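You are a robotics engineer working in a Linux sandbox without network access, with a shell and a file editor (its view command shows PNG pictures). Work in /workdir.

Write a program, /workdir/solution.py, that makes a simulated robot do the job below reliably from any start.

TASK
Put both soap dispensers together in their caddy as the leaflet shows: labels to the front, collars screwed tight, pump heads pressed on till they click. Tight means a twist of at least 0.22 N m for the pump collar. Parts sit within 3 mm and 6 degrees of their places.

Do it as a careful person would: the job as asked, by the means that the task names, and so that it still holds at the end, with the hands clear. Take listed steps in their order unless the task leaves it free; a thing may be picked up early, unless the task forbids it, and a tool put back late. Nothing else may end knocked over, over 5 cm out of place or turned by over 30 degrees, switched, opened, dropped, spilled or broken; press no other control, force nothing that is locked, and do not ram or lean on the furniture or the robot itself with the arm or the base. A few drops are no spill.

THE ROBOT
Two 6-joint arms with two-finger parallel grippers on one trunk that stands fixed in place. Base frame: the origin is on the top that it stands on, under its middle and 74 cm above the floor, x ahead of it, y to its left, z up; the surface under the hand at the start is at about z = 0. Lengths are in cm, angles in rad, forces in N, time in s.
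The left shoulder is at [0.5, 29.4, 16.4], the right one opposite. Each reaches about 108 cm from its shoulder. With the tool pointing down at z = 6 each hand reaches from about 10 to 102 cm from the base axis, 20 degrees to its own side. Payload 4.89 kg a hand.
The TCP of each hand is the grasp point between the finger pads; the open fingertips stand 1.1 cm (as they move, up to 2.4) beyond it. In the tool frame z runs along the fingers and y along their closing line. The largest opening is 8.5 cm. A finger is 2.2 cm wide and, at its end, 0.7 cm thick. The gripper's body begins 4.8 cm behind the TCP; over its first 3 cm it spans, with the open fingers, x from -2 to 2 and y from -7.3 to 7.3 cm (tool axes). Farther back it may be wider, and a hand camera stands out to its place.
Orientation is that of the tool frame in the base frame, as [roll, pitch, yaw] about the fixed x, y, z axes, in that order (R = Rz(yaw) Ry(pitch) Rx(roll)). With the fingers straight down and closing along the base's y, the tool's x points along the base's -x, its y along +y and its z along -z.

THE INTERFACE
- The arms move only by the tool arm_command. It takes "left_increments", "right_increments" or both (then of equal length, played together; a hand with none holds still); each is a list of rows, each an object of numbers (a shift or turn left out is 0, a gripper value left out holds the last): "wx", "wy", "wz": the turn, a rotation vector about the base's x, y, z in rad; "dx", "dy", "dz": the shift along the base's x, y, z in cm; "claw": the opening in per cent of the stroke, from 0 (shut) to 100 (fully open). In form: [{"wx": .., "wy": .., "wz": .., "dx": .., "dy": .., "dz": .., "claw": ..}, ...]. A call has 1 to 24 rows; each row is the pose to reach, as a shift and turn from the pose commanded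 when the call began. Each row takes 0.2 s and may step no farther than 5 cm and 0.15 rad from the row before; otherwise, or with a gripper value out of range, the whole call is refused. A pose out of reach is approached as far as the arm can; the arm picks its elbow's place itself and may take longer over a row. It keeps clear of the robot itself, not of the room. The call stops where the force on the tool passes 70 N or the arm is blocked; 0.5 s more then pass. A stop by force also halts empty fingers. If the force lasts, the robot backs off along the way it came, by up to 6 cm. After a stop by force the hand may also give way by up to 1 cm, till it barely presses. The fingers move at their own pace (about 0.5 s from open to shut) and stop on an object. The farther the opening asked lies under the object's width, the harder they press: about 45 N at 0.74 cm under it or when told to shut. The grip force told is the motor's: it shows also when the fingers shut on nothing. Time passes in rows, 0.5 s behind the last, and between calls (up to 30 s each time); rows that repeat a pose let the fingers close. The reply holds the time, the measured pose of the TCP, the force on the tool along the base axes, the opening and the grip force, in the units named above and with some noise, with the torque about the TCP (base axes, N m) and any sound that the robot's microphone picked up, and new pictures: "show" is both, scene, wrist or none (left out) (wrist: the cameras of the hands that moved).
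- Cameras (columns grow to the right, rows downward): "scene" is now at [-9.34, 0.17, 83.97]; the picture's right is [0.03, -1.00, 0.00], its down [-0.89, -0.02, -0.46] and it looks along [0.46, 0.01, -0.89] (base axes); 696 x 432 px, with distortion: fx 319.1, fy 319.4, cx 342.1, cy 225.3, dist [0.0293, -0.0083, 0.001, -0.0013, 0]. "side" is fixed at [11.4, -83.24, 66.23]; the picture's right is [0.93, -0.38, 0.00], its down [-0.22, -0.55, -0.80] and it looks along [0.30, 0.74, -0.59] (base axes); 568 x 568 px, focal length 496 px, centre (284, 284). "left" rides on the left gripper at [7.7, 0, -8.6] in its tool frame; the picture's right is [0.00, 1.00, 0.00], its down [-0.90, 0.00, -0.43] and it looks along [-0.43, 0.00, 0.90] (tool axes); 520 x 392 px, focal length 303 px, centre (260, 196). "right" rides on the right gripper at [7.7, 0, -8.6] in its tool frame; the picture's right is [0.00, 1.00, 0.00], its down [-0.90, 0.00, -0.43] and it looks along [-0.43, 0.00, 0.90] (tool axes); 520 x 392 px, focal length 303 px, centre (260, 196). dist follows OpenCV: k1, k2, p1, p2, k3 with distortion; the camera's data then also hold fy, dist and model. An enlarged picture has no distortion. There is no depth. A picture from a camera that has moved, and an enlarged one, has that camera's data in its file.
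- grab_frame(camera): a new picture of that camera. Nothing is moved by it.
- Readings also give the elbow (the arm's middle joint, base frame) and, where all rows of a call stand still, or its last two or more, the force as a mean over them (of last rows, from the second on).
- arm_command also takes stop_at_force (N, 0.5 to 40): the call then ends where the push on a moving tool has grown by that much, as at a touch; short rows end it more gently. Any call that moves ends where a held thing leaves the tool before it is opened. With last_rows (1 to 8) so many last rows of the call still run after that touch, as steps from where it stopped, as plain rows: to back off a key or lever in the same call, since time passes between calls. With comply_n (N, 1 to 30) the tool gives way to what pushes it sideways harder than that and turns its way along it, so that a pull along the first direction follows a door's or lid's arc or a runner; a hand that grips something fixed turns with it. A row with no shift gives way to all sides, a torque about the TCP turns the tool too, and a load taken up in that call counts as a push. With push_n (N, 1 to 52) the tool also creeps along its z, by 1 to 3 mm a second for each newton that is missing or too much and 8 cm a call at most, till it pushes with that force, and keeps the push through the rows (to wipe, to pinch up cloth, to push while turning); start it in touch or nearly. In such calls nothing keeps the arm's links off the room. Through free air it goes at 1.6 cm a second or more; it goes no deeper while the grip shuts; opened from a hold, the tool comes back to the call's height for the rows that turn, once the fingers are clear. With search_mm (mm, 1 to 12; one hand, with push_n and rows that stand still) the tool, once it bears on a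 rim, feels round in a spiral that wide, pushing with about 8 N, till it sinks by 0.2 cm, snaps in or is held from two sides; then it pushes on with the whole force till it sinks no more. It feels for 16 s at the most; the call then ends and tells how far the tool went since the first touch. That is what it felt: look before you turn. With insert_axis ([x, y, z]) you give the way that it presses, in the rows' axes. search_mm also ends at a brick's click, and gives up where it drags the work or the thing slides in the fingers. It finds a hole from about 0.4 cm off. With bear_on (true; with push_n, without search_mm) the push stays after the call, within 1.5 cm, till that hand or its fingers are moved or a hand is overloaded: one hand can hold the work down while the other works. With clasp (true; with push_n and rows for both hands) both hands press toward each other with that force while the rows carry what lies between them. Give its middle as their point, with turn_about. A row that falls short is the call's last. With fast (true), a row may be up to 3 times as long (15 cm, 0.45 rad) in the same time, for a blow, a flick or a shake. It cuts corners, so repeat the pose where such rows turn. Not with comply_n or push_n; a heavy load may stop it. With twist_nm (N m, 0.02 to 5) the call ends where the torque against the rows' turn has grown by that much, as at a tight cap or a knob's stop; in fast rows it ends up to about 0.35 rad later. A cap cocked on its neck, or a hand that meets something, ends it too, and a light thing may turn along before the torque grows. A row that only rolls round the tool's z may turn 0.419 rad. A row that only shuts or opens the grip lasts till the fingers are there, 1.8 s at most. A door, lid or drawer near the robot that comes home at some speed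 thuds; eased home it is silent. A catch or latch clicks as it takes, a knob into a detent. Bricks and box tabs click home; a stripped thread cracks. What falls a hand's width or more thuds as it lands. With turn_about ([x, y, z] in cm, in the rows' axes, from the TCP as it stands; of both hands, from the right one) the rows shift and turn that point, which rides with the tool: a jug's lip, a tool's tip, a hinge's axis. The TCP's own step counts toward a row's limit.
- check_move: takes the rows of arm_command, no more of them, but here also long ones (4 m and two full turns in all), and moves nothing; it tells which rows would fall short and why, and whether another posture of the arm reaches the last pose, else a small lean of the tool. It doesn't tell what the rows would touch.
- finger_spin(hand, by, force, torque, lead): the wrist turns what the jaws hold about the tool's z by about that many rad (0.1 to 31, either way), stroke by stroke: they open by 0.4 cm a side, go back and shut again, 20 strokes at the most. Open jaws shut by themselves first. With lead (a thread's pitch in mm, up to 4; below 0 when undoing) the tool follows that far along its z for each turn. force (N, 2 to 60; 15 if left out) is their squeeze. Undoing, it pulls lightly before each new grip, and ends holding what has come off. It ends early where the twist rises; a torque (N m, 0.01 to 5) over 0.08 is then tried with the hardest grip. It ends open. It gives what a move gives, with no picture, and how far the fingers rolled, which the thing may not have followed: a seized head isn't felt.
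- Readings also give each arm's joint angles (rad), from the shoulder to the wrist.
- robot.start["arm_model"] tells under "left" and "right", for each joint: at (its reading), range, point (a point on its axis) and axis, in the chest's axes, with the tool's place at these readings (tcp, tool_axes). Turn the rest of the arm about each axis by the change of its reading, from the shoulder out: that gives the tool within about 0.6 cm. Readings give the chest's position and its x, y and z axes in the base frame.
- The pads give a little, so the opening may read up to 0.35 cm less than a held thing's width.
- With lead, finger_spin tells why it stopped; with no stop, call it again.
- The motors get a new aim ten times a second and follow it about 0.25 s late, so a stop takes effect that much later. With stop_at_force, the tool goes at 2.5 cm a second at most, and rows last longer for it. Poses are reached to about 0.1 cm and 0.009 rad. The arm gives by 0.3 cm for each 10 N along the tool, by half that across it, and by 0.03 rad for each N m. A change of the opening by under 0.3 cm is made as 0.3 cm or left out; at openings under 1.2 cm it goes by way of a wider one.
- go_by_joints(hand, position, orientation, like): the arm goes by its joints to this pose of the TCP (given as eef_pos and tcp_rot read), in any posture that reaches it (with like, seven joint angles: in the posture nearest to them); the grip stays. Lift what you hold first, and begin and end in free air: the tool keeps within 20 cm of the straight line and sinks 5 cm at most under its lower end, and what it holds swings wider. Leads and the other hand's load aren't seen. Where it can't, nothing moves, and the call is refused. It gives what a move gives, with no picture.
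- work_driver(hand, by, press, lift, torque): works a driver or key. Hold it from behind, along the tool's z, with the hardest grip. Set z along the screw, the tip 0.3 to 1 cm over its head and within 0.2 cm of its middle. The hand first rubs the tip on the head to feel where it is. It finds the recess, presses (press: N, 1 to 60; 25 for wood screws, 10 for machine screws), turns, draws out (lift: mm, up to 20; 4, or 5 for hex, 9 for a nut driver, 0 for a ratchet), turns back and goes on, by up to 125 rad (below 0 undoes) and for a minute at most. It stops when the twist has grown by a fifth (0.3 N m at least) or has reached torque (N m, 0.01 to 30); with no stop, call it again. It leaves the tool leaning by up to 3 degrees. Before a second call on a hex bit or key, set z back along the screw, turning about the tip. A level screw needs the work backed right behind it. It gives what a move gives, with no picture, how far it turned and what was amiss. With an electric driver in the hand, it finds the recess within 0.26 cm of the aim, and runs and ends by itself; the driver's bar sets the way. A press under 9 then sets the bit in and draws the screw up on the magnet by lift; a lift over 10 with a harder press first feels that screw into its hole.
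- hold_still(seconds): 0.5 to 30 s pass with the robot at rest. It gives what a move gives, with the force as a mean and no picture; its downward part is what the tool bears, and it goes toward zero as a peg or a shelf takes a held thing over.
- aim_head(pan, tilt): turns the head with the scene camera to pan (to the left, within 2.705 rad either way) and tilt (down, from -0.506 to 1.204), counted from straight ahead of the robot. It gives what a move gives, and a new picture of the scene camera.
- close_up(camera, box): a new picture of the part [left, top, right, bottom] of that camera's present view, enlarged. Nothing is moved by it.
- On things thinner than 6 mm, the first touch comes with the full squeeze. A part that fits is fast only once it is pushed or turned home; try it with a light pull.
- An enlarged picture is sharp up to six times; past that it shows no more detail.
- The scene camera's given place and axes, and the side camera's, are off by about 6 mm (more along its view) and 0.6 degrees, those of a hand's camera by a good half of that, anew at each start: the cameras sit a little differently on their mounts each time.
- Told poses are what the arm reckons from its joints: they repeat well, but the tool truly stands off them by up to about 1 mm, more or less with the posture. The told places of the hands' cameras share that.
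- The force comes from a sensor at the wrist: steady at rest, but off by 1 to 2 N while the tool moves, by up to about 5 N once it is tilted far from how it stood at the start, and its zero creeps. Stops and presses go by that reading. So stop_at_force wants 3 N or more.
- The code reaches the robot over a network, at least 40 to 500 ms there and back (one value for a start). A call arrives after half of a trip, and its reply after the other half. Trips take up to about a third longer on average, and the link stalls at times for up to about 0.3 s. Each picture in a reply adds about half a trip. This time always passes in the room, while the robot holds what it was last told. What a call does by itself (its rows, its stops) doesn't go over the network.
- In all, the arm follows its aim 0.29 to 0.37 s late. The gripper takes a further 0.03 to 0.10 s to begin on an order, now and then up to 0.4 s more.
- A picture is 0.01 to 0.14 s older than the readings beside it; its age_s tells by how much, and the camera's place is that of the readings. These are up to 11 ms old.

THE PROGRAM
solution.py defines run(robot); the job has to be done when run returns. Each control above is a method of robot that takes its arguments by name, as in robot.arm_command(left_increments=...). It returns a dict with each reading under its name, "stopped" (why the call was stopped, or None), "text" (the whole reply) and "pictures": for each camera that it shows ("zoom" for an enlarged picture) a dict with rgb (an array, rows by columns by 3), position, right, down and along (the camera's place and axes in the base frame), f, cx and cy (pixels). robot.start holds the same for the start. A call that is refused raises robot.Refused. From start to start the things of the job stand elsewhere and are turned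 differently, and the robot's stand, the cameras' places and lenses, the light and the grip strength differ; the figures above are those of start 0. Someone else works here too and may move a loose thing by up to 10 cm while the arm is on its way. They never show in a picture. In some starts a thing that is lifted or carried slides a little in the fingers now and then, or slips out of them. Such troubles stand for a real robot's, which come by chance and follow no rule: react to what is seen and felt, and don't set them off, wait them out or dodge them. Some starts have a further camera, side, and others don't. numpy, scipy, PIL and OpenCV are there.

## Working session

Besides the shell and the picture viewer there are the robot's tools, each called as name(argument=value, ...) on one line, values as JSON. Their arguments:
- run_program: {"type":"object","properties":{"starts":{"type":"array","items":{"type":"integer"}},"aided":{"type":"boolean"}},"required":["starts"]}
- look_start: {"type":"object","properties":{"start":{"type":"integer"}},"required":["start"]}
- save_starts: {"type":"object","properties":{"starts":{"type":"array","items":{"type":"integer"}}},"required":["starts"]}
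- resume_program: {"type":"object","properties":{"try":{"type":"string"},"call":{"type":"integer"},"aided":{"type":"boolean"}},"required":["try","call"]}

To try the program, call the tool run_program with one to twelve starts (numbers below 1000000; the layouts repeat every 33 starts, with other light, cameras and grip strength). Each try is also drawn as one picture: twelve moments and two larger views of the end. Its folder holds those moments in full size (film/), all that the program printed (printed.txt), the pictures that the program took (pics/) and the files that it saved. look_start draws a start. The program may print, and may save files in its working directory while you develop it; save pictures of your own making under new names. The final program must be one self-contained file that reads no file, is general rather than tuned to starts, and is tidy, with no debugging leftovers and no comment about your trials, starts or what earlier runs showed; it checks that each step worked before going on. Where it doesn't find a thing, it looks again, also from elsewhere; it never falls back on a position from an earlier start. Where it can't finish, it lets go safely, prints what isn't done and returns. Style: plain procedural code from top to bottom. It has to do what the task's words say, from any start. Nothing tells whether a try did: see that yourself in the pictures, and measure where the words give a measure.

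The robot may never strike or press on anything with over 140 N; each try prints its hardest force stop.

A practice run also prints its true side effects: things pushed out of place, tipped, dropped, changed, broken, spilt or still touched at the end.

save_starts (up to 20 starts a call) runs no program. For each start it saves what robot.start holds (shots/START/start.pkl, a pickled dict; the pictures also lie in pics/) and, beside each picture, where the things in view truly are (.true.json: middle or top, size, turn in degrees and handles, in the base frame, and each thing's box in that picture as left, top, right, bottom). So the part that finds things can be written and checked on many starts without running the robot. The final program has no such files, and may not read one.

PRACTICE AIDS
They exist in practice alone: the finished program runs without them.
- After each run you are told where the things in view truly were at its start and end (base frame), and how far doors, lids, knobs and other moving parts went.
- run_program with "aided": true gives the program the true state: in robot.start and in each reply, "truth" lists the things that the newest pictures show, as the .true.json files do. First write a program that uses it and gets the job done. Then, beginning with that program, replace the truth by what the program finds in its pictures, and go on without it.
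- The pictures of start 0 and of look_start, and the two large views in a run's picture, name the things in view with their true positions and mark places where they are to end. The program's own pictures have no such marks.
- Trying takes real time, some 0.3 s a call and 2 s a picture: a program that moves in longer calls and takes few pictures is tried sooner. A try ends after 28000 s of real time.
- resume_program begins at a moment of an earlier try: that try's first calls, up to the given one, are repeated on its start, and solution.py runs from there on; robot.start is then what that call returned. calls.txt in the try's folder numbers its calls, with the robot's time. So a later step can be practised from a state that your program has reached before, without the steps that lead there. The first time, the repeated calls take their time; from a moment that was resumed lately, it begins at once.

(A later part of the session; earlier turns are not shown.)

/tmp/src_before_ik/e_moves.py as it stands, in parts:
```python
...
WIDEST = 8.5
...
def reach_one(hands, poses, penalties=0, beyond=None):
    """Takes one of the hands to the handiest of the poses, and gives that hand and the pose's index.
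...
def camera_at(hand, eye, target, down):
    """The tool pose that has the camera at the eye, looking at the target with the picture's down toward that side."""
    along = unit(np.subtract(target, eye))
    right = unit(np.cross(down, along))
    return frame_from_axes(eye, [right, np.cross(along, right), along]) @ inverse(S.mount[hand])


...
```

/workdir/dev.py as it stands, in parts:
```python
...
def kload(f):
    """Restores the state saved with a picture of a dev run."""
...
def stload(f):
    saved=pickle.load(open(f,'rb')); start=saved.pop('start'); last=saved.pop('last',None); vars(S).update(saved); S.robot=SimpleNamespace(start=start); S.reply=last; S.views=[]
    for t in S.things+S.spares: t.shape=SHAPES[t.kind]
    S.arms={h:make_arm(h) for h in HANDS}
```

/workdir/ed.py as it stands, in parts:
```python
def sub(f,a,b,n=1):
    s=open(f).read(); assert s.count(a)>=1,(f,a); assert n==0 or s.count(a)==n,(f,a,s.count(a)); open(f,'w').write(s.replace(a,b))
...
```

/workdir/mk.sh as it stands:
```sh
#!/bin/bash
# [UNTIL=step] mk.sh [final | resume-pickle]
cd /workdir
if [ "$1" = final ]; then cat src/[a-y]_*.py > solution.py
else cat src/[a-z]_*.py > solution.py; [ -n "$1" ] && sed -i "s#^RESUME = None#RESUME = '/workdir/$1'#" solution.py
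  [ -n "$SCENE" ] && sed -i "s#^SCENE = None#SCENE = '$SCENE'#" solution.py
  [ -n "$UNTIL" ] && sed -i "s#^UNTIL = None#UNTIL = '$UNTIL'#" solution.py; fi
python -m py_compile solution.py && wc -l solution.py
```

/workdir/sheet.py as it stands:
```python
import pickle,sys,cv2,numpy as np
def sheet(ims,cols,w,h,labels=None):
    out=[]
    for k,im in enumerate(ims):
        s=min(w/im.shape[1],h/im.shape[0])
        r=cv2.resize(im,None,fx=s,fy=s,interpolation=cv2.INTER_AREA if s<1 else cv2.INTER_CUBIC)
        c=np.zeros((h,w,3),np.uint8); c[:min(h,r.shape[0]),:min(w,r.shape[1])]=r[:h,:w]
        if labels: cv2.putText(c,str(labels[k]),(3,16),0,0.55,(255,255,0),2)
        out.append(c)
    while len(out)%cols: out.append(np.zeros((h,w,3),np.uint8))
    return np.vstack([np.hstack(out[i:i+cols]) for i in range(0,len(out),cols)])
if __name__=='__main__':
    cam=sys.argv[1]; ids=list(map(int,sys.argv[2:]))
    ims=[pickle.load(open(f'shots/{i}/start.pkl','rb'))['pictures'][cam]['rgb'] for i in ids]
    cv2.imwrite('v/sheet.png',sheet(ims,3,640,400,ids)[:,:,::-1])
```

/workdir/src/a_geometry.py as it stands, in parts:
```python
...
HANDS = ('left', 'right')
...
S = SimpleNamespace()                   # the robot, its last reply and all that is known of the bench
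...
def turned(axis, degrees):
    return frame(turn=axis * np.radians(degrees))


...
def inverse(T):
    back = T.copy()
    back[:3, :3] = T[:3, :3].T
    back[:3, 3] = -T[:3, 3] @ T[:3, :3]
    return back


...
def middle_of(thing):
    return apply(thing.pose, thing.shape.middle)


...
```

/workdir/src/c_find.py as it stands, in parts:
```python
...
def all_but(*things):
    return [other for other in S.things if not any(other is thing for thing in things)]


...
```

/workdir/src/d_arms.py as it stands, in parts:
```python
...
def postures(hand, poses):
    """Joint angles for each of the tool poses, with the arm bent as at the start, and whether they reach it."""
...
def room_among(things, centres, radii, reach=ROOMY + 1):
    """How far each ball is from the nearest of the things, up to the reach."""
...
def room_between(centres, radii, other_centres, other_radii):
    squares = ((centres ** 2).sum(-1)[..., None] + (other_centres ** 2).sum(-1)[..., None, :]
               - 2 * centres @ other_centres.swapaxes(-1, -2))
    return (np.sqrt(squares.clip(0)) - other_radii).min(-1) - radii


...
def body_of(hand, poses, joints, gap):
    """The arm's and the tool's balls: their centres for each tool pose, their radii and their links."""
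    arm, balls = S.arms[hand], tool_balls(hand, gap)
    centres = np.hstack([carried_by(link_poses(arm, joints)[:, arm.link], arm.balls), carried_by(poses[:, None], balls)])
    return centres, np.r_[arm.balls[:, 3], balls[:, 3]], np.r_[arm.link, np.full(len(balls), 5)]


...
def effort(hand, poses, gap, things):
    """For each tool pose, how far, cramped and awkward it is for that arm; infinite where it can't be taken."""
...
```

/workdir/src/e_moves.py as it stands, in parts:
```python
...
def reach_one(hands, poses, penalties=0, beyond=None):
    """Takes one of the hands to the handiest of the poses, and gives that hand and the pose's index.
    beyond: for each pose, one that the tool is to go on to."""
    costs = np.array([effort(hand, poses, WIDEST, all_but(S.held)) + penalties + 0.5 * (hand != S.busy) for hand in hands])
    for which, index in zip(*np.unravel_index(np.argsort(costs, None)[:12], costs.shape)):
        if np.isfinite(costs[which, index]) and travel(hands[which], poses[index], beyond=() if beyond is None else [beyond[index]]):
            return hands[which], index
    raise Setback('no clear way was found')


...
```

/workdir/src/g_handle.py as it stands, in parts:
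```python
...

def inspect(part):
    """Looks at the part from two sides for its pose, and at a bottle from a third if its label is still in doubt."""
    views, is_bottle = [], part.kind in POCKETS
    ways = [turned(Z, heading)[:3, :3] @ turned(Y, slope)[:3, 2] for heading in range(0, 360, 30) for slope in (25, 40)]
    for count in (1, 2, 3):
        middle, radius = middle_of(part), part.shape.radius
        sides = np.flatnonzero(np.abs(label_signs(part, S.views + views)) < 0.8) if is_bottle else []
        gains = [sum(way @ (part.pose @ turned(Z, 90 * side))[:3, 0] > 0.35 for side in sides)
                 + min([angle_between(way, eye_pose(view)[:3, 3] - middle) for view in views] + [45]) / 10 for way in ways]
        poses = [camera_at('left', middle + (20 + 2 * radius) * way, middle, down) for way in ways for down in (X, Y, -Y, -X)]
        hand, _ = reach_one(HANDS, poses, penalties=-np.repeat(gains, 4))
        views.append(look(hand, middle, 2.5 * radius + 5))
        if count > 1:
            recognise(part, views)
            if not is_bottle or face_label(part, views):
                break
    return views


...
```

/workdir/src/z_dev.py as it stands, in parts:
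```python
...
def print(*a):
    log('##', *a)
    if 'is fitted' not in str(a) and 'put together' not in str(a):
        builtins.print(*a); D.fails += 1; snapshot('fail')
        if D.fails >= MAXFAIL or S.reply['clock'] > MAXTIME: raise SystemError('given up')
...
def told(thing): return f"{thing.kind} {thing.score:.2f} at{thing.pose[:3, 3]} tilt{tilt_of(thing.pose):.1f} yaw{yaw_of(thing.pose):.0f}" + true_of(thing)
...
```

```bash
cd /workdir; cat ed.py; cat dev.py; cat sb.sh ev.sh; ls runs | tail -40
```

```text
def sub(f,a,b,n=1):
    s=open(f).read(); assert s.count(a)>=1,(f,a); assert n==0 or s.count(a)==n,(f,a,s.count(a)); open(f,'w').write(s.replace(a,b))
def func(f,name,new):
    """replace a whole top-level function"""
    import re
    s=open(f).read(); m=re.search(r'^def '+name+r'\(.*?(?=\n\n\n|\n*\Z)',s,re.S|re.M); assert m,(f,name)
    open(f,'w').write(s[:m.start()]+new.strip('\n')+s[m.end():])
A,B,C,Dd,Ee,F,G,H,Zz=['/workdir/src/'+x for x in ('a_geometry.py','b_vision.py','c_find.py','d_arms.py','e_moves.py','f_survey.py','g_handle.py','h_steps.py','z_dev.py')]
import glob,pickle,time,sys,os
for _f in sorted(glob.glob('/workdir/src/[a-y]_*.py')): exec(compile(open(_f).read(),_f,'exec'))
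from sheet import sheet
np.set_printoptions(precision=3,suppress=True,linewidth=200)
M0=frame((7.7,0,-8.6),(0,-0.4446,0))@turned(Z,90)
def reset():
    S.mount={h:M0 for h in HANDS}; S.correction={h:np.eye(4) for h in HANDS}; S.things=[]; S.outdated=False
def load(d,pat):
    out=[]
    for f in sorted(glob.glob(f'{d}/{pat}.pkl')):
        p=pickle.load(open(f,'rb')); v=make_view(p['hand'],p,p['gap']); v.rgb=p['rgb']; v.name=os.path.basename(f)[:-4]; v.truth=p.get('truth'); out.append(v)
    return out
NAMES={'soap caddy':'caddy','hand soap bottle':'amber bottle','dish soap bottle':'green bottle','neck seal':'seal','pump insert':'insert','pump collar':'collar','stem sleeve':'sleeve','pump head':'head','linen basket':'basket','leaflet':'leaflet','bottle board':'bottle board','pump board':'pump board'}
def from_truth(t):
    k=NAMES.get(t['name'])
    if k is None: return None
    T=turned(Z,t['yaw']-90); T[:3,3]=t['centre']-T[:3,:3]@SHAPES[k].middle
    if k in('caddy','leaflet','basket','bottle board','pump board'): T[2,3]=0
    elif not t['tilt']: T[2,3]=t['foot_top_z'][0]
    th=make_thing(k,T); th.tilt=t['tilt']; th.centre=np.array(t['centre']); return th
def truth(d): return [from_truth(t) for t in pickle.load(open(d+'/truth.p','rb')).values()]
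def draw(view,things,k=1,gamma=0.7,crop=None,others=()):
    im=cv2.resize((255*(view.rgb/255.)**gamma).astype('u1'),None,fx=k,fy=k,interpolation=cv2.INTER_CUBIC)
    for t in things:
        if t is None: continue
        e=outline(t.shape,t.pose,eye_pose(view)[:3,3],planes_in([view.fingers,*others]),200); P=apply(t.pose,e.point); O=getattr(e,'outward',P)
        for (u,v),o in zip((project(view,P)+.5)*k-.5,O):
            if 0<=u<im.shape[1]-1 and 0<=v<im.shape[0]-1: im[int(round(v)),int(round(u))]=(0,255,0) if o.any() else (255,0,255); im[int(round(v)),int(round(u))+1 if u<im.shape[1]-2 else 0]=im[int(round(v)),int(round(u))]
    if crop is not None:
        c=(project(view,crop[0])+.5)*k; r=int(crop[1]*pixels_per_cm(view,crop[0])*k/2); im=cv2.getRectSubPix(im,(2*r,2*r),(float(round(c[0]))-.5,float(round(c[1]))-.5))
    return im[::-1,::-1].copy()
def show(ims,cols,w,h,labels=None,name='a'): cv2.imwrite(f'/workdir/v/{name}.png',sheet(ims,cols,w,h,labels)[:,:,::-1])
DIRS=sorted(glob.glob('/workdir/runs/013_start*'))
def calib(d):
    reset(); f=d+'/corr.p'
    if os.path.exists(f): S.correction=pickle.load(open(f,'rb'))

def fixtures(d):
    S.things=[make_thing(k,T) for k,T in pickle.load(open(d+'/fix.p','rb'))]+[make_thing('arm base',frame((6,y,0))) for y in (42,-42)]+[make_thing('mast',np.eye(4))]
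def err(t,T):
    g=min((x for x in T if x and (x.kind==t.kind or 1)),key=lambda x:np.linalg.norm(x.centre-middle_of(t))); return g,middle_of(t)-g.centre

def kload(f):
    """Restores the state saved with a picture of a dev run."""
    p=pickle.load(open(f,'rb')); p['rgb']=cv2.imdecode(p['jpg'],-1); S.mount,S.correction=p['mount'],p['correction']; S.things=[]; S.held=None; S.stacks={k:{} for k in POCKETS}; S.outdated=False
    for k,P,sc,fitted,held in p['things']:
        if k not in SHAPES: continue
        t=make_thing(k,P); t.score=sc; S.things.append(t)
        if held: S.held=t
    v=make_view(p['hand'],p,p['gap']); v.rgb=p['rgb']; v.truth=p['truth']; v.why=p['why']; v.name=os.path.basename(f)[:-4]
    return v
def terr(t,v):
    c=[x for x in v.truth if NAMES.get(x['name'])==t.kind]
    if not c: return ''
    g=min(c,key=lambda x:np.linalg.norm(middle_of(t)-x['centre'])); return f"err{(middle_of(t)-g['centre']).round(2)} tt{g['tilt']}"

def stload(f):
    saved=pickle.load(open(f,'rb')); start=saved.pop('start'); last=saved.pop('last',None); vars(S).update(saved); S.robot=SimpleNamespace(start=start); S.reply=last; S.views=[]
    for t in S.things+S.spares: t.shape=SHAPES[t.kind]
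    S.arms={h:make_arm(h) for h in HANDS}
#!/bin/bash
# sb.sh run-dir [lines before] [lines after]: the setbacks of a run with their context
grep -v "grab_frame\|close_up\|overview\|^     [a-z]" $1/log.txt | grep -B${2:-6} -A${3:-0} -P '^## (?!.*(is fitted|put together))' | sed 's/<fetch<install//; s/<install//; s/<grasp<fetch//' | cut -c1-${W:-200}
#!/bin/bash
# ev.sh runs/X [regex of kinds]: compact events
k=${2:-.}
grep -v "^[0-9]* [0-9]*s \|close_up\|grab_frame\|cpu \|mount" $1/log.txt | grep "^##\|=====\|DROP\|$k" | cut -c1-${3:-170}
grep "STOP\|CHECK\|REFUSED" $1/log.txt | grep -v "touch" | cut -c1-220 | head -${4:-5}
025_start206
025_start211
025_start214
025_start215
025_start220
025_start224
025_start226
025_start228
025_start230
026_start234
026_start238
026_start240
026_start243
026_start246
026_start249
026_start250
026_start251
026_start252
026_start254
026_start256
026_start258
027_start267
027_start276
027_start279
027_start282
027_start283
027_start285
028_start297
028_start302
028_start306
028_start308
028_start311
028_start314
028_start321
028_start322
028_start323
028_start326
028_start327
028_start328
029_start326
```

```bash
cd /workdir; cat > /tmp/e.py <<'EOF'
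import sys; sys.path.insert(0,'/workdir')
from ed import *
sub(Ee,'''    beyond: for each pose, one that the tool is to go on to."""
    costs = np.array([effort(hand, poses, WIDEST, all_but(S.held)) + penalties + 0.5 * (hand != S.busy) for hand in hands])
''','''    beyond: for each pose, one that the tool is to go on to."""
    costs = np.array([effort(hand, poses, WIDEST, all_but(S.held)) + 0.5 * (hand != S.busy) for hand in hands]) + penalties
''')
sub(G,'''def inspect(part):''','''def is_blocked(hand, poses, part):
    """For each tool pose, whether the arm itself or some thing stands between the hand's camera and the part."""
    lines = np.linspace(middle_of(part), (poses @ S.mount[hand])[:, :3, 3], 16, axis=1)[:, 1:]
    centres, radii, link = body_of(hand, poses, postures(hand, poses)[0], WIDEST)
    return np.minimum(room_between(lines, 0.5, centres[:, link < 4], radii[link < 4]), room_among(all_but(part), lines, 0)).min(1) < 0


def inspect(part):''')
sub(G,'''        poses = [camera_at('left', middle + (20 + 2 * radius) * way, middle, down) for way in ways for down in (X, Y, -Y, -X)]
        hand, _ = reach_one(HANDS, poses, penalties=-np.repeat(gains, 4))
''','''        poses = np.array([camera_at('left', middle + (20 + 2 * radius) * way, middle, down) for way in ways for down in (X, Y, -Y, -X)])
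        hand, _ = reach_one(HANDS, poses, penalties=[8 * is_blocked(hand, poses, part) - np.repeat(gains, 4) for hand in HANDS])
''')
EOF
python /tmp/e.py; ls runs/028_start314/st runs/028_start314/fail; grep -n "inspect\|=====" runs/028_start314/log.txt | cut -c1-200 | head -40
```

```text
runs/028_start314/fail:
0079.pkl
0143.pkl
0327.pkl

runs/028_start314/st:
0000.pkl
0056.pkl
0267.pkl
0295.pkl
0315.pkl
0376.pkl
0399.pkl
0420.pkl
0446.pkl
0477.pkl
0498.pkl
0520.pkl
0543.pkl
0566.pkl
0568.pkl
1:===== survey [('bottle', 'amber bottle')] call 0 cpu 0 real 0
60:===== install [('bottle', 'amber bottle')] call 56 cpu 34 real 200
61:58 97s R park<travel<reach_one<inspect n17  p[ 39.96 -45.97  42.05] tilt0 yaw0 gap8.51 g0 F[-0.2  0.2 -0.4]  
62:60 102s L travel<reach_one<inspect<grasp n16  p[33.65 33.63 21.  ] tilt62 yaw-33 gap8.51 g0 F[-2.9  0.7  2.6]  
63:61 L close_up look<inspect<grasp<fetch
64:63 105s L travel<reach_one<inspect<grasp n11  p[28.85 15.42 21.91] tilt55 yaw30 gap8.51 g0 F[-2.6 -0.4  3.7]  
65:64 L close_up look<inspect<grasp<fetch
165:139 239s L travel<reach_one<inspect<grasp n8  p[33.61 34.17 19.36] tilt55 yaw-30 gap8.51 g0 F[-1.4  0.5  1.3]  
166:140 L close_up look<inspect<grasp<fetch
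167:142 242s L travel<reach_one<inspect<grasp n9  p[18.39 27.41 24.47] tilt14 yaw-1 gap8.51 g0 F[-0.2 -0.7 -0.7]  
168:143 L close_up look<inspect<grasp<fetch
252:207 354s L travel<reach_one<inspect<grasp n12  p[28.45  8.17 20.17] tilt46 yaw17 gap8.51 g0 F[-1.7  0.3  2.8]  
253:208 L close_up look<inspect<grasp<fetch
254:210 360s L travel<reach_one<inspect<grasp n19  p[39.61 19.12 19.94] tilt46 yaw-107 gap8.51 g0 F[-1.2  0.3  2.1]  
255:211 L close_up look<inspect<grasp<fetch
277:230 400s L travel<reach_one<inspect<grasp n15  p[28.22 14.89 21.83] tilt55 yaw-30 gap8.51 g0 F[-2.1  0.   1.5]  
278:231 L close_up look<inspect<grasp<fetch
279:233 404s L travel<reach_one<inspect<grasp n10  p[12.9   8.08 26.95] tilt14 yaw-1 gap8.51 g0 F[ 0.   0.1 -1.1]  
280:234 L close_up look<inspect<grasp<fetch
326:===== install [('bottle', 'green bottle')] call 267 cpu 151 real 817
327:269 452s L travel<reach_one<inspect<grasp n7  p[34.84 31.   25.34] tilt24 yaw-3 gap8.51 g0 F[-0.2 -1.3  0.7]  
328:270 L close_up look<inspect<grasp<fetch
329:272 457s L travel<reach_one<inspect<grasp n16  p[52.62 30.79 26.13] tilt43 yaw-106 gap8.51 g0 F[-2.4 -0.4  1.9]  
330:273 L close_up look<inspect<grasp<fetch
361:===== install [('seal', 'green bottle')] call 295 cpu 153 real 898
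387:===== install [('seal', 'amber bottle')] call 315 cpu 155 real 942
468:===== install [('insert', 'green bottle')] call 376 cpu 175 real 1096
498:===== install [('insert', 'amber bottle')] call 399 cpu 177 real 1160
525:===== install [('collar', 'green bottle')] call 420 cpu 178 real 1221
557:===== install [('collar', 'amber bottle')] call 446 cpu 179 real 1486
594:===== install [('sleeve', 'green bottle')] call 477 cpu 181 real 1769
621:===== install [('sleeve', 'amber bottle')] call 498 cpu 183 real 1826
650:===== install [('head', 'green bottle')] call 520 cpu 184 real 1889
680:===== install [('head', 'amber bottle')] call 543 cpu 186 real 1965
710:===== park [] call 566 cpu 188 real 2051
712:===== park [] call 568 cpu 188 real 2057
```

```bash
cd /workdir; cat > /tmp/t.py <<'EOF'
import sys; sys.path.insert(0,'/workdir')
from dev import *
import time
stload('runs/028_start314/fail/0143.pkl')
for n in ('0140','0143','0231','0234','0061','0064'):
    v=kload(f'runs/028_start314/k/{n}.pkl'); 
    b=[t for t in S.things if t.kind=='amber bottle'][0]
    pose=v.told@inverse(S.mount[v.hand])
    t0=time.time()
    print(n,v.hand,middle_of(b),is_blocked(v.hand,np.array([pose]),b), time.time()-t0)
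ways = [turned(Z, heading)[:3, :3] @ turned(Y, slope)[:3, 2] for heading in range(0, 360, 30) for slope in (25, 40)]
middle=middle_of(b)
poses = np.array([camera_at('left', middle + 32 * way, middle, down) for way in ways for down in (X, Y, -Y, -X)])
t0=time.time(); r=is_blocked('left',poses,b); print(r.reshape(-1,4).T*1, time.time()-t0)
EOF
OPENBLAS_NUM_THREADS=1 python /tmp/t.py
```

```text
0140 left [23.465 22.354  3.248] [False] 0.009346485137939453
0143 left [23.465 22.354  3.248] [ True] 0.005361318588256836
0231 left [18.056  3.052  5.746] [False] 0.00699615478515625
0234 left [18.056  3.052  5.746] [False] 0.004714250564575195
0061 left [18.688 27.093  5.65 ] [False] 0.00545954704284668
0064 left [18.688 27.093  5.65 ] [False] 0.005877971649169922
[[0 0 0 0 0 0 1 1 1 1 1 0 0 0 0 0 0 0 0 0 0 0 0 0]
 [0 0 1 0 1 1 1 1 0 0 0 0 0 0 0 0 0 0 0 0 0 0 0 0]
 [0 0 0 0 0 0 0 1 0 0 0 0 0 0 0 0 0 0 0 0 0 0 0 0]
 [0 0 0 0 1 1 0 0 0 0 0 0 0 0 0 0 0 0 0 0 0 0 0 0]] 0.01643538475036621
```

```bash
cd /workdir; ./mk.sh; grep -n "^RESUME\|^UNTIL\|^SCENE" solution.py
```

```text
1910 solution.py
1736:RESUME = None
1738:UNTIL = None
1739:SCENE = None
```

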